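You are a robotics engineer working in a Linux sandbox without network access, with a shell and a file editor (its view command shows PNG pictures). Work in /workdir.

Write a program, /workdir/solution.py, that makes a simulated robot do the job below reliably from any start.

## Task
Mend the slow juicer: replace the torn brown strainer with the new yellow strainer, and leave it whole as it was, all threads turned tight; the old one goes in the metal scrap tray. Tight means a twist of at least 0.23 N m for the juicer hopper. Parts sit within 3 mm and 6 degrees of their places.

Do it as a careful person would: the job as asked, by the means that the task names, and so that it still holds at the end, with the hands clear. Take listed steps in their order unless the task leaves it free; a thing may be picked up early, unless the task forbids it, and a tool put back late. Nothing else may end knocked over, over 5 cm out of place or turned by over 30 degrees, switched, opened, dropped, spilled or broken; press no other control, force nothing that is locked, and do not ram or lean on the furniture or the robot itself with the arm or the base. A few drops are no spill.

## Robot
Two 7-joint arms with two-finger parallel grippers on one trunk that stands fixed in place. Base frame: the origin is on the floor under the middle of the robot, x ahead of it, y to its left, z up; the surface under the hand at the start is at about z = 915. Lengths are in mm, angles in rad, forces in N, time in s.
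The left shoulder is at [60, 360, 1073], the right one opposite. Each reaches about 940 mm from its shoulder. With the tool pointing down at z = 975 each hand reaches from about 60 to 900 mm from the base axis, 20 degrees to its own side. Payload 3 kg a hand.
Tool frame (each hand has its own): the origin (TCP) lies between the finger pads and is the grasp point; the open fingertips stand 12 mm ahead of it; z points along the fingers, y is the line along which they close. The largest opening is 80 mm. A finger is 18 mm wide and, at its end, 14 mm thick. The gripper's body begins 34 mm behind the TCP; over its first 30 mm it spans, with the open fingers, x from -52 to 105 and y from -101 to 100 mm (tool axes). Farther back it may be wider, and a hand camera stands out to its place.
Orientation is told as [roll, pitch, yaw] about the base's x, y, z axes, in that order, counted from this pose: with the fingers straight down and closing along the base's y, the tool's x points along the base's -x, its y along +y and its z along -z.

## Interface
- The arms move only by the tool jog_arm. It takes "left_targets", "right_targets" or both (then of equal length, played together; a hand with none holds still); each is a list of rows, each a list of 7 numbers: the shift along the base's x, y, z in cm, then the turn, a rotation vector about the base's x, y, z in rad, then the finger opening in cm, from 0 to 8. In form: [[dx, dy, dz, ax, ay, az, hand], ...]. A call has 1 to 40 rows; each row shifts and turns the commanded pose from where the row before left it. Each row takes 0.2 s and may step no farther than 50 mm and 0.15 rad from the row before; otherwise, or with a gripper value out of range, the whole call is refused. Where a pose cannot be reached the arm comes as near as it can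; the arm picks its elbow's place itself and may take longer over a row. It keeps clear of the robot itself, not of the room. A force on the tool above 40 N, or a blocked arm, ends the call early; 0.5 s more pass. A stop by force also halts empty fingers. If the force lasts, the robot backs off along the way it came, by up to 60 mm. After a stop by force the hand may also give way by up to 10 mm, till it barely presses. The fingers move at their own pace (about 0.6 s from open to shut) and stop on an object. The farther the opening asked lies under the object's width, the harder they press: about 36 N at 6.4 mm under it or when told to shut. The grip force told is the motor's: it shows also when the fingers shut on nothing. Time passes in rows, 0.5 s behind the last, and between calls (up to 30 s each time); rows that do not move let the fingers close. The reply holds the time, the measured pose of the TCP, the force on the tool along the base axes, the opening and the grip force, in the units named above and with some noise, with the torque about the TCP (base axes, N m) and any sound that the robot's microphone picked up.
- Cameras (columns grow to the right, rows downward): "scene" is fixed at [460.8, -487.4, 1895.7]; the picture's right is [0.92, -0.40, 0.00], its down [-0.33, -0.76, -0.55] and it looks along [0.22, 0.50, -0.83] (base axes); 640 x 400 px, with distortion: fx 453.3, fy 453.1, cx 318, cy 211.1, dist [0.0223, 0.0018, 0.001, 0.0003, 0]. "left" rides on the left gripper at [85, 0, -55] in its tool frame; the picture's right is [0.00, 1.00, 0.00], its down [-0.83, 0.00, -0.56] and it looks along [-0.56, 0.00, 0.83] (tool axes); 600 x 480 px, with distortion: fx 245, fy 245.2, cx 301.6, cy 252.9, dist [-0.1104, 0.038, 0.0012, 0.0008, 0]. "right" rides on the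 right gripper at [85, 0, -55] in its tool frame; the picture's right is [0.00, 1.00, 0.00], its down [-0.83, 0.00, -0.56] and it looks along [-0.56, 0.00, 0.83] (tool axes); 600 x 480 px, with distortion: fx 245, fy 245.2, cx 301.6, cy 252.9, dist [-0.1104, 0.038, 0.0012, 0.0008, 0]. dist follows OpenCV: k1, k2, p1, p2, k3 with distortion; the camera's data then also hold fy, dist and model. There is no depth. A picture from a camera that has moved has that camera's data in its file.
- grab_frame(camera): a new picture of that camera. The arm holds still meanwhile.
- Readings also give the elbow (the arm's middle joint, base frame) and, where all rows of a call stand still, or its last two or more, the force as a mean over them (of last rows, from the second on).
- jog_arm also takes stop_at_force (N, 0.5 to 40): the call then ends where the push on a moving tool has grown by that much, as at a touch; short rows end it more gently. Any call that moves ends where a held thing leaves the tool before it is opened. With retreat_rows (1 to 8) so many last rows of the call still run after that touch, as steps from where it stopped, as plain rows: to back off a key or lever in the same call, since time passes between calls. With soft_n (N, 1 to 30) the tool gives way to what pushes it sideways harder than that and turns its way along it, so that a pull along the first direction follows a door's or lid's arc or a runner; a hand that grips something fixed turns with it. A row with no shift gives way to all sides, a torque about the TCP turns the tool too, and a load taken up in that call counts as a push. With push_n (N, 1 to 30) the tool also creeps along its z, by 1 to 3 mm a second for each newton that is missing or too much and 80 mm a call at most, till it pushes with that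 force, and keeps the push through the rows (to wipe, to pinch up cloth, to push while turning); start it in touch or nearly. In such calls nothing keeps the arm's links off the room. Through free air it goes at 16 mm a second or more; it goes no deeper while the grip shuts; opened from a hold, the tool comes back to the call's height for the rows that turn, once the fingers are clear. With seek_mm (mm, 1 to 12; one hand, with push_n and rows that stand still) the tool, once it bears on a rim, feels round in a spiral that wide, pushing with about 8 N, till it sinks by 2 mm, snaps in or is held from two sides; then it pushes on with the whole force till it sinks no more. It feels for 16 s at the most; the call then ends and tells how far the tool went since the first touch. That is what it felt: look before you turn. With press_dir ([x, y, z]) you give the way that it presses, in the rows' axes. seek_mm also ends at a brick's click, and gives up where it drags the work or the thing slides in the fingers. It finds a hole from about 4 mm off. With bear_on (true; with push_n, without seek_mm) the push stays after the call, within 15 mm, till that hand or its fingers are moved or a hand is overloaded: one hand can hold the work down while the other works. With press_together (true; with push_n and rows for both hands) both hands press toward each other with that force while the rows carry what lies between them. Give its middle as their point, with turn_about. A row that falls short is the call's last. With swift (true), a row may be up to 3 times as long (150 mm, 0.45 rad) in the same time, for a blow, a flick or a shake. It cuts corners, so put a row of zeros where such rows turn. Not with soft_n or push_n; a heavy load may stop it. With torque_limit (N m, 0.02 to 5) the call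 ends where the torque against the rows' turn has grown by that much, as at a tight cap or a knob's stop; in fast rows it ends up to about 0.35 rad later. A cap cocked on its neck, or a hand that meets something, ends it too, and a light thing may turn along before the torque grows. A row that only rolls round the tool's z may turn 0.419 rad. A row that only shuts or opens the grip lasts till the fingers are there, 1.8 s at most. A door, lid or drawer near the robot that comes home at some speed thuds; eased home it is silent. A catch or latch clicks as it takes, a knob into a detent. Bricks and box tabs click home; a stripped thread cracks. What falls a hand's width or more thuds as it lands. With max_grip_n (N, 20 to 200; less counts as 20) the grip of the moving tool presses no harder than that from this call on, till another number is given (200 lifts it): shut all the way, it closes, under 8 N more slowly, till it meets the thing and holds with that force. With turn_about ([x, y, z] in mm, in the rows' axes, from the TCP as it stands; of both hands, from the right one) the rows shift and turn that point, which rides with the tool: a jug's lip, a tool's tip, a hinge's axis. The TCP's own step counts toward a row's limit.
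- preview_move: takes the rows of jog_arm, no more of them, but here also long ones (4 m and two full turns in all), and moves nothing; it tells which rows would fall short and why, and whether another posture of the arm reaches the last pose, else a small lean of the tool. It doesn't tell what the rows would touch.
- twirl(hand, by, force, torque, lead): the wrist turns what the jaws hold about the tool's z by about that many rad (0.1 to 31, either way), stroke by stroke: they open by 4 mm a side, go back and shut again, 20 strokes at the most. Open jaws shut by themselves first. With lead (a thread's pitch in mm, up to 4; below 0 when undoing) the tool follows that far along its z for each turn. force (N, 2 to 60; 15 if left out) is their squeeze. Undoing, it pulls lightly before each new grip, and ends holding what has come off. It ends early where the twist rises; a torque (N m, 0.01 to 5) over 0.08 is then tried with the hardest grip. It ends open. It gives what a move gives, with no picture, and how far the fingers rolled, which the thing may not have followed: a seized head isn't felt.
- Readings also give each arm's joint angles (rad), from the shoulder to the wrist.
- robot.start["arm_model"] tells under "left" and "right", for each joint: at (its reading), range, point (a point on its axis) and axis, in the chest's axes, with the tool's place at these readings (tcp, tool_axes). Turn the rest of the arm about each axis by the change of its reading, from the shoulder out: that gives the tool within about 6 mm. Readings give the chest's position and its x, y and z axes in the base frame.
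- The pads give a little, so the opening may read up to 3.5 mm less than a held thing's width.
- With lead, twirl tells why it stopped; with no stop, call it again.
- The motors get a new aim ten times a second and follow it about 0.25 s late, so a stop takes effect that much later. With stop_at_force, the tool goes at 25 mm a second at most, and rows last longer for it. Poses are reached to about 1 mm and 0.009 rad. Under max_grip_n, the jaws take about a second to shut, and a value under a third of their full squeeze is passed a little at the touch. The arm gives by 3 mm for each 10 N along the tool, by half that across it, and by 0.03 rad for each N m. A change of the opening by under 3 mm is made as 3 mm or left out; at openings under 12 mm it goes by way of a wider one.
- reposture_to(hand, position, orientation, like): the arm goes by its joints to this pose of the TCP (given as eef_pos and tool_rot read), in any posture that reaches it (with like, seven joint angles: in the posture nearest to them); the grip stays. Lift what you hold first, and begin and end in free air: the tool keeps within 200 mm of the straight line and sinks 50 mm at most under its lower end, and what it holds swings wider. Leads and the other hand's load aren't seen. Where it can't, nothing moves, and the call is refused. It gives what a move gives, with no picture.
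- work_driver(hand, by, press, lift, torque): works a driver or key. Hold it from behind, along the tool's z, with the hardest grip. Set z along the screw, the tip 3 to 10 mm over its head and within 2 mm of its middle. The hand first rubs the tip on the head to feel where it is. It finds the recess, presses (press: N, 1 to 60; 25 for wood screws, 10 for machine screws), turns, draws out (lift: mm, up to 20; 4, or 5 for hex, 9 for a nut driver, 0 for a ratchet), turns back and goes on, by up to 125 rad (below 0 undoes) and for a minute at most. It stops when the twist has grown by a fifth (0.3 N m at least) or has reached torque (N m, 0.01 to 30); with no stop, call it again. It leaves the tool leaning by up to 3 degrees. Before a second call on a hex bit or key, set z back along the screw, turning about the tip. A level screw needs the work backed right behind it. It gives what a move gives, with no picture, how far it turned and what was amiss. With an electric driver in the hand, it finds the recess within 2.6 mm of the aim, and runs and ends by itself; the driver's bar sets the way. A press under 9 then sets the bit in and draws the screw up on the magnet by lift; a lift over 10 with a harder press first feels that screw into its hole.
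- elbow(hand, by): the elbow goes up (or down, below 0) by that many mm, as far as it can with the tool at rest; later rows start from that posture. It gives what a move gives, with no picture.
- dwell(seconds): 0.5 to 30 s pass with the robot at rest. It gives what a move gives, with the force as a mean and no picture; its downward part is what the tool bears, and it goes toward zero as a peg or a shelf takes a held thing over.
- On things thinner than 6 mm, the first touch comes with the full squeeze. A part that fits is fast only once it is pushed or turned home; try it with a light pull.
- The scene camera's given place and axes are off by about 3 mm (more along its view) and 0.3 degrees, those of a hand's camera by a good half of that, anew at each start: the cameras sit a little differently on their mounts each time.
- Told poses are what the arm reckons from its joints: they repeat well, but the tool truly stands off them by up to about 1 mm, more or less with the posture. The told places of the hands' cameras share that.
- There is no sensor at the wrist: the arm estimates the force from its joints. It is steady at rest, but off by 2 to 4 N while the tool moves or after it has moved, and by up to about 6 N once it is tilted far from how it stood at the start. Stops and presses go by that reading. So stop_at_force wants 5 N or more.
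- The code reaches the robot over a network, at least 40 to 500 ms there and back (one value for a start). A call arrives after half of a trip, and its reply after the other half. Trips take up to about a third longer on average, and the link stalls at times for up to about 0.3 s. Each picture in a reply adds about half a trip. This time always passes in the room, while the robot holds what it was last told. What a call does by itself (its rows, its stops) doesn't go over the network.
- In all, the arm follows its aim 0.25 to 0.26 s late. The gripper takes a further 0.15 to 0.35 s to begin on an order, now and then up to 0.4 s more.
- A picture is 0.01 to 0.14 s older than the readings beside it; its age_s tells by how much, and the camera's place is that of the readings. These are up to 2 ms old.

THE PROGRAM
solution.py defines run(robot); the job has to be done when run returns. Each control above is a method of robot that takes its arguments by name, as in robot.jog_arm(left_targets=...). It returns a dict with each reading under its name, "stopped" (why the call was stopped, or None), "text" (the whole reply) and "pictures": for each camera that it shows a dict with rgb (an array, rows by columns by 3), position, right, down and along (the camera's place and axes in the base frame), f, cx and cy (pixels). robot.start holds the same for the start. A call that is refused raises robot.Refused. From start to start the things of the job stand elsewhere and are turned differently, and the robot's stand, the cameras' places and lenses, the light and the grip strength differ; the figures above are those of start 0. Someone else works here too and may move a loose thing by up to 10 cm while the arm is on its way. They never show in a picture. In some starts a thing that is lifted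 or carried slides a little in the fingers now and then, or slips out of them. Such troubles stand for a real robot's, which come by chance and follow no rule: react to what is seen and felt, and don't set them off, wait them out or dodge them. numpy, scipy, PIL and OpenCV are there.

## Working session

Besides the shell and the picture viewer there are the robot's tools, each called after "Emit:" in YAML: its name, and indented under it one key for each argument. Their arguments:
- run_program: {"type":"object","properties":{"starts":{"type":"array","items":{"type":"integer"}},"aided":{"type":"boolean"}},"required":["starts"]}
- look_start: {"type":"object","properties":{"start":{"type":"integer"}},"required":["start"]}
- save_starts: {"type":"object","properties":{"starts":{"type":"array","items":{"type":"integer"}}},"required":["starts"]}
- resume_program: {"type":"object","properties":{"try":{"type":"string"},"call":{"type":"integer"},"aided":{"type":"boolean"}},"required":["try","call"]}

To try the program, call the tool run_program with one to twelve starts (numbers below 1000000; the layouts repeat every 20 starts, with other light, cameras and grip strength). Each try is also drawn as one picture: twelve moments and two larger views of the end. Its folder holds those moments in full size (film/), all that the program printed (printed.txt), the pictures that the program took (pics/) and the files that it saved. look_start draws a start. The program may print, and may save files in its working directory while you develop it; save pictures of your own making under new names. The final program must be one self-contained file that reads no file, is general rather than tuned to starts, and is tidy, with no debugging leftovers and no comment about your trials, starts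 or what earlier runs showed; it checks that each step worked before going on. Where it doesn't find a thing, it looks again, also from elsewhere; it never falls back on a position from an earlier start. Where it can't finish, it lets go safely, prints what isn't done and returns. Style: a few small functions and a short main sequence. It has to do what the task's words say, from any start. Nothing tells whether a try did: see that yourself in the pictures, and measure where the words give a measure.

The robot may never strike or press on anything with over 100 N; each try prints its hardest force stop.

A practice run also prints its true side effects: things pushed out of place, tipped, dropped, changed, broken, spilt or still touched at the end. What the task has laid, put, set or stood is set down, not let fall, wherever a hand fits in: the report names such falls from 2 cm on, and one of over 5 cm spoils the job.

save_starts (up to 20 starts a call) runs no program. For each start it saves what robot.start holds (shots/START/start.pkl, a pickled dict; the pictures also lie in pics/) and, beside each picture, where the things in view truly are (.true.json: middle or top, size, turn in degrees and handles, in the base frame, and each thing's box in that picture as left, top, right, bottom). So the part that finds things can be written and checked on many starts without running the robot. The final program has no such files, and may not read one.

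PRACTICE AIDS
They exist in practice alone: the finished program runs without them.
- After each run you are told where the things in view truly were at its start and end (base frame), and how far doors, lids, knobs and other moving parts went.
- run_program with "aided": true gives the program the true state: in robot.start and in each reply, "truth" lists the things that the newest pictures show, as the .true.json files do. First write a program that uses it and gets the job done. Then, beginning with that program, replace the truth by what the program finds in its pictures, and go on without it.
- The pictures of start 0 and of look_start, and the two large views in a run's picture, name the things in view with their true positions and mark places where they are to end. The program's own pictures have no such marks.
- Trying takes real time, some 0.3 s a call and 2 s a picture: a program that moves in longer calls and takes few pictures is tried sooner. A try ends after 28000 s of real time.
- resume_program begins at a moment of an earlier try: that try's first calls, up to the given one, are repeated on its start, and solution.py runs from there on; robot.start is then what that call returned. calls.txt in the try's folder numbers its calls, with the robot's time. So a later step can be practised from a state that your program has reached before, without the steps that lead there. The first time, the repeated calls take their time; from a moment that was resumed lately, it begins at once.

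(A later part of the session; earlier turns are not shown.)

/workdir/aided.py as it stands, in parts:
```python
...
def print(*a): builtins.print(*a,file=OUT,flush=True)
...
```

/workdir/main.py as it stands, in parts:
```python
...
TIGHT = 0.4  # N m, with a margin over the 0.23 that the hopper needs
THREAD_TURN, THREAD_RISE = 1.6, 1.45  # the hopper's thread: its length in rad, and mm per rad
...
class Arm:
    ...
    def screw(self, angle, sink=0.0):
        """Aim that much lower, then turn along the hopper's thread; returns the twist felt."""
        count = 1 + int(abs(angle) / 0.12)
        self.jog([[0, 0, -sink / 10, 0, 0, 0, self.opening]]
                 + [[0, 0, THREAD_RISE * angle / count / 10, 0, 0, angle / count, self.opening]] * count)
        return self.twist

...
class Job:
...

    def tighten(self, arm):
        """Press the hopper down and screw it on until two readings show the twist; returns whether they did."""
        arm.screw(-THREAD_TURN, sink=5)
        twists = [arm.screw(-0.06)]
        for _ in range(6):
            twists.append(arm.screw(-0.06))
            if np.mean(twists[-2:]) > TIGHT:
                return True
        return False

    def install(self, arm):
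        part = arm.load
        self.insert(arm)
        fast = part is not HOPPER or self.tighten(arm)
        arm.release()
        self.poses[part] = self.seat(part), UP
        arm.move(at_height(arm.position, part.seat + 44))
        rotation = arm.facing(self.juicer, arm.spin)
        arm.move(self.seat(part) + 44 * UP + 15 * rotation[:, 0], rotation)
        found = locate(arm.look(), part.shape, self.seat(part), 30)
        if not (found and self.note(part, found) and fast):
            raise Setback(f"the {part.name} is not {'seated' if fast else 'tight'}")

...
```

```bash
cd /workdir && for r in 021_start30 027_start15 029_start23 022_start71 022_start75 021_start42 022_start77; do echo $r $(grep -B1 "> tighten" runs/$r/out.txt | head -1 | cut -c1-40); done
cat > tw_tail.py <<'EOF'


def run(robot):
    arm = Arm(robot, "left"); arm.opening = 0
    y0 = robot.start["left_tool_rot"][2]
    def go(angle, sink=0.0, per=0.12, **kw):
        n = 1 + int(abs(angle) / per)
        rows = ([[0, 0, -sink / 10, 0, 0, 0, 0]] if sink else []) + [[0, 0, THREAD_RISE * angle / n / 10, 0, 0, angle / n, 0]] * n
        r = robot.jog_arm(left_targets=rows, **kw)
        tr = {t["name"]: t.get("yaw") for t in r.get("truth") or []}
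        s = "%.2f:%+.2f(%d/%d|%d)" % ((r["left_tool_rot"][2] - y0 + 3.14159) % 6.28318 - 3.14159, r["left_ft_torque"][2],
             tr.get("slow juicer", 0), (tr.get("juicer hopper", 0) - tr.get("slow juicer", 0) + 180) % 360 - 180, r["left_wrist_force"][2])
        return s + (" STOP " + r["stopped"][:110] if r["stopped"] else "")
    print("loose", *[go(-0.2, s) for s in (5, 0, 0, 0, 0, 0)])
    print("limit", go(-0.58, per=0.02, torque_limit=0.45))
    print("more", *[go(-0.03) for _ in range(5)])
EOF
cat main.py tw_tail.py > solution.py
```

```text
021_start30 165 l9 t=310.7 p=[616.8, 65.7, 1180.5]
027_start15 190 l9 t=366.8 p=[596.1, 60.2, 1180.3]
029_start23 197 l9 t=358.9 p=[549.5, 123.5, 1180.7
022_start71 180 l9 t=314.7 p=[557.3, 74.3, 1179.7]
022_start75 188 l9 t=347.8 p=[596.5, 61.3, 1179.9]
021_start42 175 l9 t=294.5 p=[523.2, 132.3, 1180.4
022_start77 181 l9 t=347.1 p=[578.2, 59.6, 1179.8]
```

Emit:
resume_program:
  try: "021_start30"
  call: 165
  aided: true

```text
start 30: the program ran to its end; ended at 329 s after 12 calls; force stops 0; side effects: juicer hopper is still touched; picture: runs/032_start30/film.png
truly, at the start (base frame, mm): slow juicer middle [616.0, 63.0, 1017.0], turned -95.0 degrees; new yellow strainer middle [633.0, 348.0, 960.0], turned 28.0 degrees; juicer pusher middle [616.0, 65.0, 1180.0], turned -95.0 degrees; juicer hopper middle [616.0, 65.0, 1152.0], turned -95.0 degrees; torn brown strainer middle [616.0, 65.0, 1082.0], turned -95.0 degrees; scrap tray top [541.0, -207.0, 919.0], turned -88.0 degrees
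truly, at the end (base frame, mm): slow juicer middle [614.0, 64.0, 1017.0], turned -102.0 degrees; new yellow strainer middle [614.0, 65.0, 1082.0], turned -6.0 degrees; juicer pusher middle [753.0, 530.0, 955.0], turned -53.0 degrees; juicer hopper middle [614.0, 65.0, 1152.0], turned -101.0 degrees; torn brown strainer middle [538.0, -207.0, 955.0], turned -106.0 degrees; scrap tray top [541.0, -207.0, 919.0], turned -88.0 degrees; small white board middle [609.0, 325.0, 919.0], turned -83.0 degrees; metal scrap tray middle [541.0, -207.0, 929.0], turned -88.0 degrees
truly, parts that move: hand coffee mill crank turns from 0 (shut) to 360 (open) degrees: 0 at the start, 0 to 0 on the way, 0 at the end; salad spinner lid turns from 0 (shut) to 100 (open) degrees: -0 at the start, -0 to -0 on the way, -0 at the end; hand coffee mill grounds drawer slides from 0 (shut) to 75 (open) mm: 0 at the start, 0 to 0 on the way, 0 at the end; salad spinner basket turns from 0 (shut) to 90 (open) degrees: 0 at the start, 0 to 0 on the way, 0 at the end; salad spinner crank turns from 0 (shut) to 360 (open) degrees: -0 at the start, -0 to -0 on the way, -0 at the end
loose -0.20:+0.03(-95/81|4) -0.40:+0.04(-95/69|3) -0.60:+0.07(-95/58|4) -0.80:+0.03(-95/46|3) -0.99:-0.01(-95/35|5) -1.19:-0.01(-95/24|4)
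limit -1.64:-0.17(-98/2|-1) STOP stopped in row 23 (left hand): the torque grew by the amount asked; the commanded pose is now the measured one
more -1.65:+0.16(-98/2|-1) -1.68:+0.29(-99/2|0) -1.71:+0.21(-100/2|0) -1.73:+0.71(-100/1|-1) -1.77:+0.49(-102/1|-1)
```

Emit:
resume_program:
  try: "027_start15"
  call: 190
  aided: true

```text
start 15: the program ran to its end; ended at 385 s after 12 calls; force stops 0; side effects: juicer hopper is still touched; picture: runs/033_start15/film.png
truly, at the start (base frame, mm): slow juicer middle [596.0, 59.0, 1017.0], turned -68.0 degrees; new yellow strainer middle [571.0, 365.0, 960.0], turned 73.0 degrees; juicer pusher middle [596.0, 60.0, 1180.0], turned -68.0 degrees; juicer hopper middle [596.0, 60.0, 1152.0], turned -68.0 degrees; torn brown strainer middle [596.0, 60.0, 1082.0], turned -68.0 degrees; scrap tray top [562.0, -226.0, 919.0], turned -111.0 degrees
truly, at the end (base frame, mm): slow juicer middle [596.0, 59.0, 1017.0], turned -76.0 degrees; new yellow strainer middle [596.0, 60.0, 1082.0], turned 35.0 degrees; juicer pusher middle [757.0, 514.0, 955.0], turned -26.0 degrees; juicer hopper middle [596.0, 61.0, 1152.0], turned -75.0 degrees; torn brown strainer middle [561.0, -224.0, 955.0], turned -91.0 degrees; scrap tray top [562.0, -226.0, 919.0], turned -111.0 degrees; small white board middle [605.0, 318.0, 919.0], turned -62.0 degrees; metal scrap tray middle [562.0, -226.0, 929.0], turned -111.0 degrees
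truly, parts that move: hand coffee mill crank turns from 0 (shut) to 360 (open) degrees: 0 at the start, 0 to 0 on the way, 0 at the end; salad spinner lid turns from 0 (shut) to 100 (open) degrees: -0 at the start, -0 to -0 on the way, -0 at the end; hand coffee mill grounds drawer slides from 0 (shut) to 75 (open) mm: 0 at the start, 0 to 0 on the way, 0 at the end; salad spinner basket turns from 0 (shut) to 90 (open) degrees: 0 at the start, 0 to 0 on the way, 0 at the end; salad spinner crank turns from 0 (shut) to 360 (open) degrees: -0 at the start, -0 to -0 on the way, -0 at the end
loose -0.19:-0.14(-68/80|7) -0.39:-0.04(-68/69|6) -0.60:-0.04(-68/57|5) -0.79:-0.11(-68/46|6) -0.99:-0.13(-68/35|6) -1.20:-0.10(-68/23|6)
limit -1.58:-0.23(-69/2|1) STOP stopped in row 22 (left hand): the torque grew by the amount asked; the commanded pose is now the measured one
more -1.59:+0.45(-69/1|0) -1.62:+0.72(-70/1|0) -1.65:+0.53(-72/1|0) -1.69:+0.24(-74/1|0) -1.72:+0.26(-76/1|0)
```

Emit:
resume_program:
  try: "029_start23"
  call: 197
  aided: true

```text
start 23: the program ran to its end; ended at 376 s after 12 calls; force stops 0; side effects: juicer hopper is still touched; picture: runs/034_start23/film.png
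truly, at the start (base frame, mm): slow juicer middle [549.0, 123.0, 1017.0], turned -111.0 degrees; new yellow strainer middle [491.0, 418.0, 960.0], turned -142.0 degrees; juicer pusher middle [550.0, 124.0, 1180.0], turned -111.0 degrees; juicer hopper middle [550.0, 124.0, 1152.0], turned -111.0 degrees; torn brown strainer middle [550.0, 124.0, 1082.0], turned -111.0 degrees; scrap tray top [528.0, -194.0, 919.0], turned -122.0 degrees; small white board middle [555.0, 373.0, 919.0], turned -64.0 degrees; metal scrap tray middle [528.0, -194.0, 929.0], turned -122.0 degrees
truly, at the end (base frame, mm): slow juicer middle [548.0, 123.0, 1017.0], turned -117.0 degrees; new yellow strainer middle [549.0, 123.0, 1082.0], turned 178.0 degrees; juicer pusher middle [716.0, 574.0, 955.0], turned -67.0 degrees; juicer hopper middle [549.0, 124.0, 1152.0], turned -116.0 degrees; torn brown strainer middle [519.0, -193.0, 955.0], turned -155.0 degrees; scrap tray top [528.0, -194.0, 919.0], turned -122.0 degrees; small white board middle [555.0, 373.0, 919.0], turned -64.0 degrees; metal scrap tray middle [528.0, -194.0, 929.0], turned -122.0 degrees
truly, parts that move: hand coffee mill crank turns from 0 (shut) to 360 (open) degrees: 0 at the start, 0 to 0 on the way, 0 at the end; salad spinner lid turns from 0 (shut) to 100 (open) degrees: -0 at the start, -0 to -0 on the way, -0 at the end; hand coffee mill grounds drawer slides from 0 (shut) to 75 (open) mm: 0 at the start, 0 to 0 on the way, 0 at the end; salad spinner basket turns from 0 (shut) to 90 (open) degrees: 0 at the start, 0 to 0 on the way, 0 at the end; salad spinner crank turns from 0 (shut) to 360 (open) degrees: -0 at the start, -0 to -0 on the way, -0 at the end
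loose -0.20:-0.10(-111/81|9) -0.40:+0.00(-111/69|7) -0.59:-0.03(-111/58|7) -0.80:-0.05(-111/46|7) -1.00:-0.02(-111/35|7) -1.20:-0.02(-111/23|7)
limit -1.65:-0.14(-111/2|0) STOP stopped in row 25 (left hand): the torque grew by the amount asked; the commanded pose is now the measured one
more -1.65:+0.66(-111/1|0) -1.69:+0.49(-113/1|0) -1.72:+0.45(-114/1|0) -1.75:+0.59(-116/1|0) -1.78:+0.56(-117/1|0)
```

Emit:
resume_program:
  try: "022_start71"
  call: 180
  aided: true

```text
start 71: the program ran to its end; ended at 332 s after 12 calls; force stops 0; side effects: juicer hopper is still touched; picture: runs/035_start71/film.png
truly, at the start (base frame, mm): slow juicer middle [558.0, 74.0, 1017.0], turned -89.0 degrees; new yellow strainer middle [552.0, 346.0, 960.0], turned 43.0 degrees; juicer pusher middle [558.0, 75.0, 1180.0], turned -89.0 degrees; juicer hopper middle [558.0, 75.0, 1152.0], turned -89.0 degrees; torn brown strainer middle [558.0, 75.0, 1082.0], turned -89.0 degrees; scrap tray top [593.0, -181.0, 919.0], turned -100.0 degrees; small white board middle [568.0, 295.0, 919.0], turned -77.0 degrees
truly, at the end (base frame, mm): slow juicer middle [560.0, 74.0, 1017.0], turned -98.0 degrees; new yellow strainer middle [560.0, 76.0, 1082.0], turned 17.0 degrees; juicer pusher middle [755.0, 515.0, 955.0], turned -47.0 degrees; juicer hopper middle [560.0, 75.0, 1152.0], turned -97.0 degrees; torn brown strainer middle [589.0, -182.0, 955.0], turned -112.0 degrees; scrap tray top [593.0, -181.0, 919.0], turned -100.0 degrees; small white board middle [568.0, 295.0, 919.0], turned -77.0 degrees; metal scrap tray middle [593.0, -181.0, 929.0], turned -100.0 degrees
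truly, parts that move: hand coffee mill crank turns from 0 (shut) to 360 (open) degrees: 0 at the start, 0 to 0 on the way, 0 at the end; salad spinner lid turns from 0 (shut) to 100 (open) degrees: -0 at the start, -0 to -0 on the way, -0 at the end; hand coffee mill grounds drawer slides from 0 (shut) to 75 (open) mm: 0 at the start, 0 to 0 on the way, 0 at the end; salad spinner basket turns from 0 (shut) to 90 (open) degrees: 0 at the start, 0 to 0 on the way, 0 at the end; salad spinner crank turns from 0 (shut) to 360 (open) degrees: -0 at the start, -0 to -0 on the way, -0 at the end
loose -0.20:-0.01(-89/80|10) -0.40:+0.07(-89/69|10) -0.59:+0.24(-89/57|10) -0.79:-0.08(-89/46|10) -0.99:+0.03(-89/34|9) -1.19:+0.05(-89/23|9)
limit -1.61:-0.03(-91/1|0) STOP stopped in row 22 (left hand): the torque grew by the amount asked; the commanded pose is now the measured one
more -1.63:+0.41(-92/1|0) -1.66:+0.57(-94/1|0) -1.68:+0.50(-95/1|1) -1.71:+0.57(-97/1|1) -1.74:+0.71(-98/1|0)
```

```bash
cd /workdir && python3 - <<'EOF'
s=open('main.py').read()
old=s[s.index("    def tighten(self, arm):"):s.index("    def install(self, arm):")]
new='''    def tighten(self, arm):
        """Press the hopper down and screw it on; returns whether the twist rose enough over the loose thread's."""
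        loose = np.mean([arm.screw(-THREAD_TURN / 4, sink) for sink in (5, 0, 0)])
        twists = [arm.screw(-THREAD_TURN / 4 - 0.06, sink=1)]
        for _ in range(5):
            twists.append(arm.screw(-0.06, sink=1))
            if np.mean(twists[-2:]) - loose > TIGHT:
                return True
        return False

'''
open('main.py','w').write(s.replace(old,new))
EOF
awk 'length>120' main.py
cat > tw_tail.py <<'EOF'


def run(robot):
    job = Job(robot); arm = job.left; arm.opening = 0
    y0 = robot.start["left_tool_rot"][2]
    rd = arm.read
    def read(r):
        tr = {t["name"]: t.get("yaw") for t in r.get("truth") or []}
        print("%.2f:%+.2f(%d/%d|%dN z%.1f)" % ((r["left_tool_rot"][2] - y0 + 3.14159) % 6.28318 - 3.14159, r["left_ft_torque"][2],
             tr.get("slow juicer", 0), (tr.get("juicer hopper", 0) - tr.get("slow juicer", 0) + 180) % 360 - 180, r["left_wrist_force"][2], r["left_eef_pos"][2]), end=" ")
        rd(r)
    arm.read = read
    print(job.tighten(arm))
EOF
cat main.py tw_tail.py > solution.py
```

```text
(no output)
```

Emit:
resume_program:
  try: "021_start30"
  call: 165
  aided: true

```text
start 30: the program ran to its end; ended at 320 s after 6 calls; force stops 0; side effects: juicer hopper is still touched; picture: runs/036_start30/film.png
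truly, at the start (base frame, mm): slow juicer middle [616.0, 63.0, 1017.0], turned -95.0 degrees; new yellow strainer middle [633.0, 348.0, 960.0], turned 28.0 degrees; juicer pusher middle [616.0, 65.0, 1180.0], turned -95.0 degrees; juicer hopper middle [616.0, 65.0, 1152.0], turned -95.0 degrees; torn brown strainer middle [616.0, 65.0, 1082.0], turned -95.0 degrees; scrap tray top [541.0, -207.0, 919.0], turned -88.0 degrees
truly, at the end (base frame, mm): slow juicer middle [612.0, 65.0, 1017.0], turned -101.0 degrees; new yellow strainer middle [613.0, 66.0, 1082.0], turned -5.0 degrees; juicer pusher middle [753.0, 530.0, 955.0], turned -53.0 degrees; juicer hopper middle [613.0, 66.0, 1152.0], turned -100.0 degrees; torn brown strainer middle [538.0, -207.0, 955.0], turned -106.0 degrees; scrap tray top [541.0, -207.0, 919.0], turned -88.0 degrees; small white board middle [609.0, 325.0, 919.0], turned -83.0 degrees; metal scrap tray middle [541.0, -207.0, 929.0], turned -88.0 degrees
-0.40:+0.16(-95/69|4N z1180.1) -0.79:-0.05(-95/46|4N z1179.5) -1.19:+0.03(-95/24|5N z1179.0) -1.65:+0.19(-99/2|6N z1178.4) -1.71:+0.28(-101/1|6N z1178.5) -1.76:+0.74(-101/1|7N z1178.0) True
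```

Emit:
resume_program:
  try: "027_start15"
  call: 190
  aided: true

```text
start 15: the program ran to its end; ended at 375 s after 5 calls; force stops 0; side effects: juicer hopper is still touched; picture: runs/037_start15/film.png
truly, at the start (base frame, mm): slow juicer middle [596.0, 59.0, 1017.0], turned -68.0 degrees; new yellow strainer middle [571.0, 365.0, 960.0], turned 73.0 degrees; juicer pusher middle [596.0, 60.0, 1180.0], turned -68.0 degrees; juicer hopper middle [596.0, 60.0, 1152.0], turned -68.0 degrees; torn brown strainer middle [596.0, 60.0, 1082.0], turned -68.0 degrees; scrap tray top [562.0, -226.0, 919.0], turned -111.0 degrees
truly, at the end (base frame, mm): slow juicer middle [596.0, 57.0, 1017.0], turned -74.0 degrees; new yellow strainer middle [596.0, 57.0, 1082.0], turned 38.0 degrees; juicer pusher middle [757.0, 514.0, 955.0], turned -26.0 degrees; juicer hopper middle [596.0, 58.0, 1152.0], turned -73.0 degrees; torn brown strainer middle [561.0, -224.0, 955.0], turned -91.0 degrees; scrap tray top [562.0, -226.0, 919.0], turned -111.0 degrees; small white board middle [605.0, 318.0, 919.0], turned -62.0 degrees; metal scrap tray middle [562.0, -226.0, 929.0], turned -111.0 degrees
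-0.39:+0.01(-68/69|6N z1179.7) -0.80:-0.08(-68/46|6N z1179.2) -1.19:-0.07(-68/23|5N z1178.6) -1.64:+0.55(-71/1|8N z1178.2) -1.69:+0.65(-74/1|11N z1178.3) True
```

Emit:
resume_program:
  try: "029_start23"
  call: 197
  aided: true

```text
start 23: the program ran to its end; ended at 367 s after 5 calls; force stops 0; side effects: juicer hopper is still touched; picture: runs/038_start23/film.png
truly, at the start (base frame, mm): slow juicer middle [549.0, 123.0, 1017.0], turned -111.0 degrees; new yellow strainer middle [491.0, 418.0, 960.0], turned -142.0 degrees; juicer pusher middle [550.0, 124.0, 1180.0], turned -111.0 degrees; juicer hopper middle [550.0, 124.0, 1152.0], turned -111.0 degrees; torn brown strainer middle [550.0, 124.0, 1082.0], turned -111.0 degrees; scrap tray top [528.0, -194.0, 919.0], turned -122.0 degrees; small white board middle [555.0, 373.0, 919.0], turned -64.0 degrees; metal scrap tray middle [528.0, -194.0, 929.0], turned -122.0 degrees
truly, at the end (base frame, mm): slow juicer middle [549.0, 122.0, 1017.0], turned -111.0 degrees; new yellow strainer middle [549.0, 123.0, 1082.0], turned -175.0 degrees; juicer pusher middle [716.0, 574.0, 955.0], turned -67.0 degrees; juicer hopper middle [550.0, 123.0, 1152.0], turned -110.0 degrees; torn brown strainer middle [519.0, -193.0, 955.0], turned -155.0 degrees; scrap tray top [528.0, -194.0, 919.0], turned -122.0 degrees; small white board middle [555.0, 373.0, 919.0], turned -64.0 degrees; metal scrap tray middle [528.0, -194.0, 929.0], turned -122.0 degrees
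-0.40:-0.19(-111/69|7N z1180.1) -0.80:-0.03(-111/46|7N z1179.5) -1.19:-0.01(-111/24|8N z1179.0) -1.65:+0.11(-111/1|8N z1178.6) -1.70:+0.63(-111/1|10N z1178.2) True
```

Emit:
resume_program:
  try: "022_start71"
  call: 180
  aided: true

```text
start 71: the program ran to its end; ended at 322 s after 5 calls; force stops 0; side effects: juicer hopper is still touched; picture: runs/039_start71/film.png
truly, at the start (base frame, mm): slow juicer middle [558.0, 74.0, 1017.0], turned -89.0 degrees; new yellow strainer middle [552.0, 346.0, 960.0], turned 43.0 degrees; juicer pusher middle [558.0, 75.0, 1180.0], turned -89.0 degrees; juicer hopper middle [558.0, 75.0, 1152.0], turned -89.0 degrees; torn brown strainer middle [558.0, 75.0, 1082.0], turned -89.0 degrees; scrap tray top [593.0, -181.0, 919.0], turned -100.0 degrees; small white board middle [568.0, 295.0, 919.0], turned -77.0 degrees
truly, at the end (base frame, mm): slow juicer middle [561.0, 72.0, 1017.0], turned -95.0 degrees; new yellow strainer middle [561.0, 74.0, 1082.0], turned 20.0 degrees; juicer hopper middle [561.0, 73.0, 1152.0], turned -95.0 degrees; torn brown strainer middle [589.0, -182.0, 955.0], turned -112.0 degrees; scrap tray top [593.0, -181.0, 919.0], turned -100.0 degrees; small white board middle [568.0, 295.0, 919.0], turned -77.0 degrees; metal scrap tray middle [593.0, -181.0, 929.0], turned -100.0 degrees
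-0.40:-0.16(-89/69|10N z1179.5) -0.80:+0.18(-89/46|11N z1179.0) -1.19:+0.06(-89/23|10N z1178.4) -1.64:+0.37(-93/1|11N z1178.0) -1.69:+0.74(-95/0|13N z1177.6) True
```

```bash
cd /workdir && cp main.py solution.py && cp main.py main_v4.py && python3 -c "import ast;ast.parse(open('solution.py').read())" && grep -n -A10 "def tighten" solution.py && grep -c "def run" solution.py
```

```text
752:    def tighten(self, arm):
753-        """Press the hopper down and screw it on; returns whether the twist rose enough over the loose thread's."""
754-        loose = np.mean([arm.screw(-THREAD_TURN / 4, sink) for sink in (5, 0, 0)])
755-        twists = [arm.screw(-THREAD_TURN / 4 - 0.06, sink=1)]
756-        for _ in range(5):
757-            twists.append(arm.screw(-0.06, sink=1))
758-            if np.mean(twists[-2:]) - loose > TIGHT:
759-                return True
760-        return False
761-
762-    def install(self, arm):
1
```

Emit:
run_program:
  starts: [110,111,112,113,114,115,116,117,118,119]

```text
start 110: the program ran to its end; ended at 450 s after 228 calls; force stops 0; side effects: none; picture: runs/040_start110/film.png
truly, at the start (base frame, mm): slow juicer middle [616.0, 63.0, 1017.0], turned -95.0 degrees; new yellow strainer middle [633.0, 348.0, 960.0], turned 28.0 degrees; juicer pusher middle [616.0, 65.0, 1180.0], turned -95.0 degrees; juicer hopper middle [616.0, 65.0, 1152.0], turned -95.0 degrees; torn brown strainer middle [616.0, 65.0, 1082.0], turned -95.0 degrees; scrap tray top [541.0, -207.0, 919.0], turned -88.0 degrees; small white board middle [609.0, 325.0, 919.0], turned -83.0 degrees; orange t-shirt middle [573.0, 569.0, 947.0], its own corners (two of the hem, then the upper outer ends) [[494.0, 565.0, 916.0],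 [566.0, 573.0, 916.0], [622.0, 471.0, 916.0], [518.0, 646.0, 916.0]], the middle of its top edge [657.0, 546.0, 920.0], 20% lying open
truly, at the end (base frame, mm): slow juicer middle [616.0, 63.0, 1017.0], turned -95.0 degrees; new yellow strainer middle [617.0, 65.0, 1082.0], turned 10.0 degrees; juicer auger middle [626.0, 441.0, 942.0], turned -137.0 degrees; juicer pusher middle [747.0, 541.0, 955.0], turned -97.0 degrees; juicer hopper middle [798.0, 229.0, 957.0], turned -78.0 degrees; torn brown strainer middle [545.0, -211.0, 955.0], turned -103.0 degrees; scrap tray top [541.0, -207.0, 919.0], turned -88.0 degrees; metal scrap tray middle [541.0, -207.0, 929.0], turned -88.0 degrees; small white board middle [609.0, 325.0, 919.0], turned -83.0 degrees
truly, parts that move: hand coffee mill crank turns from 0 (shut) to 360 (open) degrees: 0 at the start, 0 to 0 on the way, 0 at the end; salad spinner lid turns from 0 (shut) to 100 (open) degrees: -0 at the start, -0 to -0 on the way, -0 at the end; hand coffee mill grounds drawer slides from 0 (shut) to 75 (open) mm: 0 at the start, 0 to 0 on the way, 0 at the end; salad spinner basket turns from 0 (shut) to 90 (open) degrees: 0 at the start, 0 to 0 on the way, 0 at the end; salad spinner crank turns from 0 (shut) to 360 (open) degrees: -0 at the start, -0 to -0 on the way, -0 at the end; nutcracker lever turns from 0 (shut) to 85 (open) degrees: 85 at the start, 85 to 85 on the way, 85 at the end
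Stopped because the hand has no room at the auger. Not done: fit the auger; fit the hopper; fit the pusher.

start 111: the program ran to its end; ended at 435 s after 234 calls; force stops 0; side effects: none; picture: runs/040_start111/film.png
truly, at the start (base frame, mm): slow juicer middle [558.0, 74.0, 1017.0], turned -89.0 degrees; new yellow strainer middle [552.0, 346.0, 960.0], turned 43.0 degrees; juicer pusher middle [558.0, 75.0, 1180.0], turned -89.0 degrees; juicer hopper middle [558.0, 75.0, 1152.0], turned -89.0 degrees; scrap tray top [593.0, -181.0, 919.0], turned -100.0 degrees
truly, at the end (base frame, mm): slow juicer middle [557.0, 74.0, 1017.0], turned -90.0 degrees; new yellow strainer middle [557.0, 75.0, 1082.0], turned 8.0 degrees; juicer pusher middle [557.0, 75.0, 1180.0], turned -89.0 degrees; juicer hopper middle [557.0, 75.0, 1152.0], turned -89.0 degrees; torn brown strainer middle [594.0, -182.0, 955.0], turned -112.0 degrees; scrap tray top [593.0, -181.0, 919.0], turned -100.0 degrees; small white board middle [568.0, 295.0, 919.0], turned -77.0 degrees; metal scrap tray middle [593.0, -181.0, 929.0], turned -100.0 degrees
truly, parts that move: salad spinner lid turns from 0 (shut) to 100 (open) degrees: -0 at the start, -0 to -0 on the way, -0 at the end; hand coffee mill grounds drawer slides from 0 (shut) to 75 (open) mm: 0 at the start, 0 to 0 on the way, 0 at the end; salad spinner basket turns from 0 (shut) to 90 (open) degrees: 0 at the start, 0 to 0 on the way, 0 at the end; salad spinner crank turns from 0 (shut) to 360 (open) degrees: -0 at the start, -0 to -0 on the way, -0 at the end

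start 112: the program ran to its end; ended at 449 s after 245 calls; force stops 0; side effects: none; picture: runs/040_start112/film.png
truly, at the start (base frame, mm): slow juicer middle [576.0, 41.0, 1017.0], turned -98.0 degrees; new yellow strainer middle [542.0, 243.0, 957.0], turned -180.0 degrees; juicer pusher middle [576.0, 42.0, 1180.0], turned -98.0 degrees; juicer hopper middle [576.0, 42.0, 1152.0], turned -98.0 degrees; torn brown strainer middle [576.0, 42.0, 1082.0], turned -98.0 degrees; scrap tray top [537.0, -183.0, 919.0], turned -90.0 degrees; metal scrap tray middle [537.0, -183.0, 929.0], turned -90.0 degrees
truly, at the end (base frame, mm): slow juicer middle [577.0, 43.0, 1017.0], turned -102.0 degrees; new yellow strainer middle [577.0, 45.0, 1082.0], turned 159.0 degrees; juicer pusher middle [576.0, 44.0, 1180.0], turned -80.0 degrees; juicer hopper middle [577.0, 44.0, 1152.0], turned -99.0 degrees; torn brown strainer middle [538.0, -183.0, 955.0], turned -129.0 degrees; scrap tray top [537.0, -183.0, 919.0], turned -90.0 degrees; small white board middle [589.0, 335.0, 919.0], turned -91.0 degrees; metal scrap tray middle [537.0, -183.0, 929.0], turned -90.0 degrees
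truly, parts that move: salad spinner lid turns from 0 (shut) to 100 (open) degrees: -0 at the start, -0 to -0 on the way, -0 at the end; salad spinner basket turns from 0 (shut) to 90 (open) degrees: 0 at the start, 0 to 0 on the way, 0 at the end; hand coffee mill grounds drawer slides from 0 (shut) to 75 (open) mm: 0 at the start, 0 to 0 on the way, 0 at the end; salad spinner crank turns from 0 (shut) to 360 (open) degrees: -0 at the start, -0 to -0 on the way, -0 at the end

start 113: the program ran to its end; ended at 1615 s after 335 calls; force stops 0; side effects: none; picture: runs/040_start113/film.png
truly, at the start (base frame, mm): slow juicer middle [575.0, 84.0, 1017.0], turned -49.0 degrees; new yellow strainer middle [539.0, 371.0, 958.0], turned 137.0 degrees; juicer pusher middle [574.0, 85.0, 1180.0], turned -49.0 degrees; juicer hopper middle [574.0, 85.0, 1152.0], turned -49.0 degrees; torn brown strainer middle [574.0, 85.0, 1082.0], turned -49.0 degrees; scrap tray top [586.0, -236.0, 919.0], turned -65.0 degrees
truly, at the end (base frame, mm): slow juicer middle [575.0, 84.0, 1017.0], turned -49.0 degrees; new yellow strainer middle [539.0, 371.0, 958.0], turned 137.0 degrees; juicer pusher middle [1023.0, 266.0, 941.0], turned -1.0 degrees; juicer hopper middle [574.0, 85.0, 1152.0], turned -49.0 degrees; torn brown strainer middle [574.0, 85.0, 1082.0], turned -49.0 degrees; scrap tray top [586.0, -236.0, 919.0], turned -65.0 degrees; metal scrap tray middle [586.0, -236.0, 929.0], turned -65.0 degrees; small white board middle [621.0, 332.0, 919.0], turned -101.0 degrees
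truly, parts that move: salad spinner lid turns from 0 (shut) to 100 (open) degrees: -0 at the start, -0 to -0 on the way, -0 at the end; salad spinner basket turns from 0 (shut) to 90 (open) degrees: 0 at the start, 0 to 0 on the way, 0 at the end; hand coffee mill crank turns from 0 (shut) to 360 (open) degrees: 0 at the start, 0 to 0 on the way, 0 at the end; salad spinner crank turns from 0 (shut) to 360 (open) degrees: -0 at the start, -0 to -0 on the way, -0 at the end
Stopped because the pusher could not be pinned down. Not done: take the pusher off; take the hopper off; take the auger off; put the torn strainer in the tray; fit the new strainer; fit the auger; fit the hopper; fit the pusher.

start 114: the program ran to its end; ended at 434 s after 231 calls; force stops 0; side effects: none; picture: runs/040_start114/film.png
truly, at the start (base frame, mm): slow juicer middle [601.0, 96.0, 1017.0], turned -82.0 degrees; new yellow strainer middle [588.0, 399.0, 960.0], turned 153.0 degrees; juicer pusher middle [601.0, 97.0, 1180.0], turned -82.0 degrees; juicer hopper middle [601.0, 97.0, 1152.0], turned -82.0 degrees; torn brown strainer middle [601.0, 97.0, 1082.0], turned -82.0 degrees; scrap tray top [566.0, -234.0, 919.0], turned -62.0 degrees
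truly, at the end (base frame, mm): slow juicer middle [601.0, 99.0, 1017.0], turned -91.0 degrees; new yellow strainer middle [601.0, 100.0, 1082.0], turned 115.0 degrees; juicer pusher middle [601.0, 100.0, 1180.0], turned -82.0 degrees; juicer hopper middle [601.0, 100.0, 1152.0], turned -90.0 degrees; torn brown strainer middle [567.0, -237.0, 955.0], turned -110.0 degrees; scrap tray top [566.0, -235.0, 919.0], turned -62.0 degrees; metal scrap tray middle [566.0, -235.0, 929.0], turned -62.0 degrees; small white board middle [633.0, 365.0, 919.0], turned -90.0 degrees
truly, parts that move: hand coffee mill crank turns from 0 (shut) to 360 (open) degrees: 0 at the start, 0 to 0 on the way, 0 at the end; salad spinner lid turns from 0 (shut) to 100 (open) degrees: -0 at the start, -0 to -0 on the way, -0 at the end; hand coffee mill grounds drawer slides from 0 (shut) to 75 (open) mm: 0 at the start, 0 to 0 on the way, 0 at the end; salad spinner basket turns from 0 (shut) to 90 (open) degrees: 0 at the start, 0 to 0 on the way, 0 at the end; salad spinner crank turns from 0 (shut) to 360 (open) degrees: -0 at the start, -0 to -0 on the way, -0 at the end

start 115: the program ran to its end; ended at 418 s after 236 calls; force stops 0; side effects: none; picture: runs/040_start115/film.png
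truly, at the start (base frame, mm): slow juicer middle [596.0, 59.0, 1017.0], turned -68.0 degrees; new yellow strainer middle [571.0, 365.0, 960.0], turned 73.0 degrees; juicer pusher middle [596.0, 60.0, 1180.0], turned -68.0 degrees; juicer hopper middle [596.0, 60.0, 1152.0], turned -68.0 degrees; scrap tray top [562.0, -226.0, 919.0], turned -111.0 degrees
truly, at the end (base frame, mm): slow juicer middle [597.0, 59.0, 1017.0], turned -69.0 degrees; new yellow strainer middle [596.0, 60.0, 1082.0], turned 43.0 degrees; juicer pusher middle [596.0, 61.0, 1180.0], turned -64.0 degrees; juicer hopper middle [596.0, 60.0, 1152.0], turned -69.0 degrees; torn brown strainer middle [561.0, -228.0, 955.0], turned -92.0 degrees; scrap tray top [562.0, -226.0, 919.0], turned -111.0 degrees; metal scrap tray middle [562.0, -226.0, 929.0], turned -111.0 degrees; small white board middle [605.0, 318.0, 919.0], turned -62.0 degrees
truly, parts that move: salad spinner lid turns from 0 (shut) to 100 (open) degrees: -0 at the start, -0 to -0 on the way, -0 at the end; hand coffee mill grounds drawer slides from 0 (shut) to 75 (open) mm: 0 at the start, 0 to 0 on the way, 0 at the end; salad spinner basket turns from 0 (shut) to 90 (open) degrees: 0 at the start, 0 to 0 on the way, 0 at the end; salad spinner crank turns from 0 (shut) to 360 (open) degrees: -0 at the start, -0 to -0 on the way, -0 at the end

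start 116: the program ran to its end; ended at 509 s after 265 calls; force stops 0; side effects: none; picture: runs/040_start116/film.png
truly, at the start (base frame, mm): slow juicer middle [592.0, 77.0, 1017.0], turned -107.0 degrees; new yellow strainer middle [543.0, 356.0, 957.0], turned 111.0 degrees; juicer pusher middle [592.0, 78.0, 1180.0], turned -107.0 degrees; juicer hopper middle [592.0, 78.0, 1152.0], turned -107.0 degrees; torn brown strainer middle [592.0, 78.0, 1082.0], turned -107.0 degrees; scrap tray top [547.0, -198.0, 919.0], turned -89.0 degrees
truly, at the end (base frame, mm): slow juicer middle [593.0, 80.0, 1017.0], turned -112.0 degrees; new yellow strainer middle [594.0, 80.0, 1082.0], turned 79.0 degrees; juicer pusher middle [594.0, 81.0, 1180.0], turned -108.0 degrees; juicer hopper middle [593.0, 81.0, 1152.0], turned -112.0 degrees; torn brown strainer middle [547.0, -199.0, 955.0], turned -129.0 degrees; scrap tray top [547.0, -198.0, 919.0], turned -89.0 degrees; metal scrap tray middle [547.0, -198.0, 929.0], turned -89.0 degrees; small white board middle [635.0, 344.0, 919.0], turned -96.0 degrees
truly, parts that move: salad spinner lid turns from 0 (shut) to 100 (open) degrees: -0 at the start, -0 to -0 on the way, -0 at the end; hand coffee mill grounds drawer slides from 0 (shut) to 75 (open) mm: 0 at the start, 0 to 0 on the way, 0 at the end; salad spinner basket turns from 0 (shut) to 90 (open) degrees: 0 at the start, 0 to 0 on the way, 0 at the end; salad spinner crank turns from 0 (shut) to 360 (open) degrees: -0 at the start, -0 to -0 on the way, -0 at the end

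start 117: the program ran to its end; ended at 452 s after 230 calls; force stops 0; side effects: none; picture: runs/040_start117/film.png
truly, at the start (base frame, mm): slow juicer middle [577.0, 60.0, 1017.0], turned -125.0 degrees; new yellow strainer middle [584.0, 374.0, 960.0], turned -96.0 degrees; juicer pusher middle [578.0, 61.0, 1180.0], turned -125.0 degrees; juicer hopper middle [578.0, 61.0, 1152.0], turned -125.0 degrees; torn brown strainer middle [578.0, 61.0, 1082.0], turned -125.0 degrees; scrap tray top [585.0, -227.0, 919.0], turned -78.0 degrees
truly, at the end (base frame, mm): slow juicer middle [577.0, 61.0, 1017.0], turned -131.0 degrees; new yellow strainer middle [578.0, 62.0, 1082.0], turned -121.0 degrees; juicer pusher middle [577.0, 61.0, 1180.0], turned -126.0 degrees; juicer hopper middle [578.0, 61.0, 1152.0], turned -130.0 degrees; torn brown strainer middle [583.0, -228.0, 955.0], turned -151.0 degrees; scrap tray top [585.0, -227.0, 919.0], turned -78.0 degrees; metal scrap tray middle [585.0, -227.0, 929.0], turned -78.0 degrees; small white board middle [613.0, 309.0, 919.0], turned -90.0 degrees
truly, parts that move: salad spinner lid turns from 0 (shut) to 100 (open) degrees: -0 at the start, -0 to -0 on the way, -0 at the end; hand coffee mill grounds drawer slides from 0 (shut) to 75 (open) mm: 0 at the start, 0 to 0 on the way, 0 at the end; salad spinner basket turns from 0 (shut) to 90 (open) degrees: 0 at the start, 0 to 0 on the way, 0 at the end; salad spinner crank turns from 0 (shut) to 360 (open) degrees: -0 at the start, -0 to -0 on the way, -0 at the end

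start 118: the program ran to its end; ended at 523 s after 271 calls; force stops 0; side effects: none; picture: runs/040_start118/film.png
truly, at the start (base frame, mm): slow juicer middle [545.0, 109.0, 1017.0], turned -98.0 degrees; new yellow strainer middle [563.0, 317.0, 960.0], turned 59.0 degrees; juicer pusher middle [545.0, 110.0, 1180.0], turned -98.0 degrees; juicer hopper middle [545.0, 110.0, 1152.0], turned -98.0 degrees; torn brown strainer middle [545.0, 110.0, 1082.0], turned -98.0 degrees; scrap tray top [499.0, -180.0, 919.0], turned -87.0 degrees
truly, at the end (base frame, mm): slow juicer middle [543.0, 108.0, 1017.0], turned -101.0 degrees; new yellow strainer middle [543.0, 110.0, 1082.0], turned 30.0 degrees; juicer pusher middle [852.0, 238.0, 941.0], turned -85.0 degrees; juicer hopper middle [544.0, 110.0, 1152.0], turned -100.0 degrees; torn brown strainer middle [498.0, -180.0, 955.0], turned -120.0 degrees; scrap tray top [499.0, -180.0, 919.0], turned -87.0 degrees; small white board middle [524.0, 351.0, 919.0], turned -66.0 degrees; metal scrap tray middle [499.0, -180.0, 929.0], turned -87.0 degrees
truly, parts that move: salad spinner lid turns from 0 (shut) to 100 (open) degrees: -0 at the start, -0 to -0 on the way, -0 at the end; salad spinner basket turns from 0 (shut) to 90 (open) degrees: 0 at the start, 0 to 0 on the way, 0 at the end; salad spinner crank turns from 0 (shut) to 360 (open) degrees: -0 at the start, -0 to -0 on the way, -0 at the end; hand coffee mill grounds drawer slides from 0 (shut) to 75 (open) mm: 0 at the start, 0 to 0 on the way, 0 at the end; nutcracker lever turns from 0 (shut) to 85 (open) degrees: 85 at the start, 85 to 85 on the way, 85 at the end
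Stopped because the hand has no room at the pusher. Not done: fit the pusher.

start 119: the program ran to its end; ended at 421 s after 246 calls; force stops 0; side effects: none; picture: runs/040_start119/film.png
truly, at the start (base frame, mm): slow juicer middle [590.0, 38.0, 1017.0], turned -73.0 degrees; new yellow strainer middle [580.0, 402.0, 957.0], turned 53.0 degrees; juicer pusher middle [590.0, 39.0, 1180.0], turned -73.0 degrees; juicer hopper middle [590.0, 39.0, 1152.0], turned -73.0 degrees; torn brown strainer middle [590.0, 39.0, 1082.0], turned -73.0 degrees; scrap tray top [560.0, -244.0, 919.0], turned -92.0 degrees
truly, at the end (base frame, mm): slow juicer middle [590.0, 35.0, 1017.0], turned -80.0 degrees; new yellow strainer middle [590.0, 36.0, 1082.0], turned 10.0 degrees; juicer pusher middle [590.0, 36.0, 1180.0], turned -82.0 degrees; juicer hopper middle [590.0, 36.0, 1152.0], turned -79.0 degrees; torn brown strainer middle [558.0, -245.0, 955.0], turned -98.0 degrees; scrap tray top [560.0, -244.0, 919.0], turned -92.0 degrees; metal scrap tray middle [560.0, -244.0, 929.0], turned -92.0 degrees; small white board middle [593.0, 303.0, 919.0], turned -104.0 degrees
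truly, parts that move: hand coffee mill crank turns from 0 (shut) to 360 (open) degrees: 0 at the start, 0 to 0 on the way, 0 at the end; salad spinner lid turns from 0 (shut) to 100 (open) degrees: -0 at the start, -0 to -0 on the way, -0 at the end; hand coffee mill grounds drawer slides from 0 (shut) to 75 (open) mm: 0 at the start, 0 to 0 on the way, 0 at the end; salad spinner crank turns from 0 (shut) to 360 (open) degrees: -0 at the start, -0 to -0 on the way, -0 at the end; salad spinner basket turns from 0 (shut) to 90 (open) degrees: 0 at the start, 0 to 0 on the way, 0 at the end
```

View /workdir/runs/040_start110/film.png

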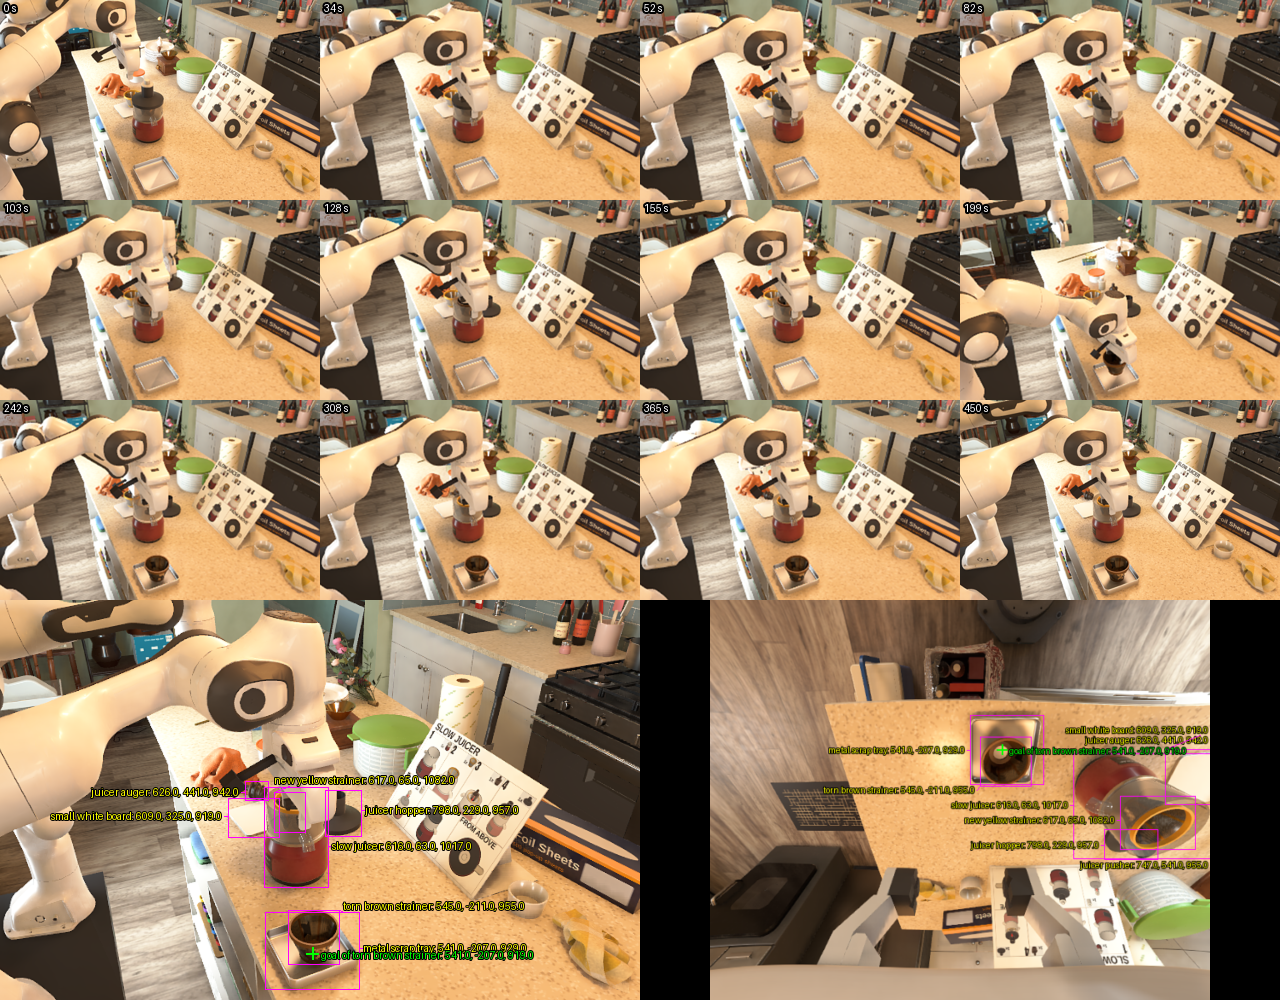

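```bash
cd /workdir && cat main.py dbg_tail.py > solution.py; grep -n "^INJECT" solution.py; cat t10.py; cat ed.py; ls runs/040_start110/pics | head -5; ls runs/040_start110/pics | wc -l
```

```text
894:INJECT=[]
import pickle,glob,cv2,numpy as np,sys
from main import *
from vis import save
def pics(run):
    out=pickle.load(open(run+'/log.pkl','rb'))
    for e in out: e['pic']['rgb']=cv2.imdecode(e['pic']['png'],1); e['T']={t['name']:t for t in e['truth']}
    return out
def view(e): return View(e['pic'],e['width'],e['R']@e['err'])
H={'juicer hopper':(42.5,54,HOPPER),'juicer pusher':(40,24.3,PUSHER),'juicer auger':(36,17.2,AUGER),'new yellow strainer':(36,63.3,NEW),'torn brown strainer':(36,63.3,OLD)}
if __name__=='__main__':
    for run in sorted(glob.glob('runs/02[1]_*')+glob.glob('runs/017*')):
        o=[]
        for e in pics(run):
            for n,(h,w,p) in H.items():
                if n in e['T'] and abs(e['width']-w)<3.5 and apart(e['T'][n]['centre'],e['p'])<15:
                    o.append('%s:%s %.0f'%(e['name'],n.split()[-1][:3],e['p'][2]-(e['T'][n]['centre'][2]+h)-p.grip))
        print(run[5:],o)
    P=pics('runs/021_start26'); Q=pics('runs/021_start30')
    save([P[22]['pic']['rgb'],Q[22]['pic']['rgb']])
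s=open('main.py').read()
def rep(a,b,n=1):
    global s
    assert s.count(a)==n,(a,s.count(a))
    s=s.replace(a,b)
def between(a,b,new):
    global s
    i=s.index(a); j=s.index(b,i); s=s[:i]+new+s[j:]
def done(): open('main.py','w').write(s)
000_left.json
000_left.png
000_right.json
000_right.png
000_scene.json
74
```

Emit:
run_program:
  starts: [110,113,118]
  aided: true

```text
start 110: the program ran to its end; ended at 407 s after 231 calls; force stops 0; side effects: none; picture: runs/041_start110/film.png
truly, at the start (base frame, mm): slow juicer middle [616.0, 63.0, 1017.0], turned -95.0 degrees; new yellow strainer middle [633.0, 348.0, 960.0], turned 28.0 degrees; juicer pusher middle [616.0, 65.0, 1180.0], turned -95.0 degrees; juicer hopper middle [616.0, 65.0, 1152.0], turned -95.0 degrees; torn brown strainer middle [616.0, 65.0, 1082.0], turned -95.0 degrees; scrap tray top [541.0, -207.0, 919.0], turned -88.0 degrees; small white board middle [609.0, 325.0, 919.0], turned -83.0 degrees; orange t-shirt middle [573.0, 569.0, 947.0], its own corners (two of the hem, then the upper outer ends) [[494.0, 565.0, 916.0], [566.0, 573.0, 916.0], [622.0, 471.0, 916.0], [518.0, 646.0, 916.0]], the middle of its top edge [657.0, 546.0, 920.0], 20% lying open
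truly, at the end (base frame, mm): slow juicer middle [621.0, 60.0, 1017.0], turned -104.0 degrees; new yellow strainer middle [622.0, 62.0, 1082.0], turned -7.0 degrees; juicer pusher middle [621.0, 62.0, 1180.0], turned -92.0 degrees; juicer hopper middle [622.0, 62.0, 1152.0], turned -103.0 degrees; torn brown strainer middle [540.0, -210.0, 955.0], turned -116.0 degrees; scrap tray top [541.0, -207.0, 919.0], turned -88.0 degrees; metal scrap tray middle [541.0, -207.0, 929.0], turned -88.0 degrees; small white board middle [609.0, 325.0, 919.0], turned -83.0 degrees
truly, parts that move: hand coffee mill crank turns from 0 (shut) to 360 (open) degrees: 0 at the start, 0 to 0 on the way, 0 at the end; salad spinner lid turns from 0 (shut) to 100 (open) degrees: -0 at the start, -0 to -0 on the way, -0 at the end; hand coffee mill grounds drawer slides from 0 (shut) to 75 (open) mm: 0 at the start, 0 to 0 on the way, 0 at the end; salad spinner basket turns from 0 (shut) to 90 (open) degrees: 0 at the start, 0 to 0 on the way, 0 at the end; salad spinner crank turns from 0 (shut) to 360 (open) degrees: -0 at the start, -0 to -0 on the way, -0 at the end

start 113: the program ran to its end; ended at 427 s after 236 calls; force stops 0; side effects: none; picture: runs/041_start113/film.png
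truly, at the start (base frame, mm): slow juicer middle [575.0, 84.0, 1017.0], turned -49.0 degrees; new yellow strainer middle [539.0, 371.0, 958.0], turned 137.0 degrees; juicer pusher middle [574.0, 85.0, 1180.0], turned -49.0 degrees; juicer hopper middle [574.0, 85.0, 1152.0], turned -49.0 degrees; torn brown strainer middle [574.0, 85.0, 1082.0], turned -49.0 degrees; scrap tray top [586.0, -236.0, 919.0], turned -65.0 degrees
truly, at the end (base frame, mm): slow juicer middle [576.0, 86.0, 1017.0], turned -53.0 degrees; new yellow strainer middle [575.0, 87.0, 1082.0], turned 113.0 degrees; juicer pusher middle [574.0, 87.0, 1180.0], turned -52.0 degrees; juicer hopper middle [575.0, 87.0, 1152.0], turned -52.0 degrees; torn brown strainer middle [583.0, -235.0, 955.0], turned -76.0 degrees; scrap tray top [586.0, -236.0, 919.0], turned -65.0 degrees; metal scrap tray middle [586.0, -236.0, 929.0], turned -65.0 degrees; small white board middle [621.0, 332.0, 919.0], turned -101.0 degrees
truly, parts that move: hand coffee mill crank turns from 0 (shut) to 360 (open) degrees: 0 at the start, 0 to 0 on the way, 0 at the end; salad spinner lid turns from 0 (shut) to 100 (open) degrees: -0 at the start, -0 to -0 on the way, -0 at the end; hand coffee mill grounds drawer slides from 0 (shut) to 75 (open) mm: 0 at the start, 0 to 0 on the way, 0 at the end; salad spinner basket turns from 0 (shut) to 90 (open) degrees: 0 at the start, 0 to 0 on the way, 0 at the end; salad spinner crank turns from 0 (shut) to 360 (open) degrees: -0 at the start, -0 to -0 on the way, -0 at the end

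start 118: the program ran to its end; ended at 414 s after 233 calls; force stops 0; side effects: none; picture: runs/041_start118/film.png
truly, at the start (base frame, mm): slow juicer middle [545.0, 109.0, 1017.0], turned -98.0 degrees; new yellow strainer middle [563.0, 317.0, 960.0], turned 59.0 degrees; juicer pusher middle [545.0, 110.0, 1180.0], turned -98.0 degrees; juicer hopper middle [545.0, 110.0, 1152.0], turned -98.0 degrees; torn brown strainer middle [545.0, 110.0, 1082.0], turned -98.0 degrees; scrap tray top [499.0, -180.0, 919.0], turned -87.0 degrees
truly, at the end (base frame, mm): slow juicer middle [543.0, 108.0, 1017.0], turned -101.0 degrees; new yellow strainer middle [543.0, 109.0, 1082.0], turned 34.0 degrees; juicer pusher middle [543.0, 109.0, 1180.0], turned -92.0 degrees; juicer hopper middle [544.0, 109.0, 1152.0], turned -100.0 degrees; torn brown strainer middle [497.0, -180.0, 955.0], turned -119.0 degrees; scrap tray top [499.0, -180.0, 919.0], turned -87.0 degrees; small white board middle [524.0, 351.0, 919.0], turned -66.0 degrees; metal scrap tray middle [499.0, -180.0, 929.0], turned -87.0 degrees
truly, parts that move: salad spinner lid turns from 0 (shut) to 100 (open) degrees: -0 at the start, -0 to -0 on the way, -0 at the end; salad spinner basket turns from 0 (shut) to 90 (open) degrees: 0 at the start, 0 to 0 on the way, 0 at the end; salad spinner crank turns from 0 (shut) to 360 (open) degrees: -0 at the start, -0 to -0 on the way, -0 at the end; hand coffee mill grounds drawer slides from 0 (shut) to 75 (open) mm: 0 at the start, 0 to 0 on the way, 0 at the end
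```

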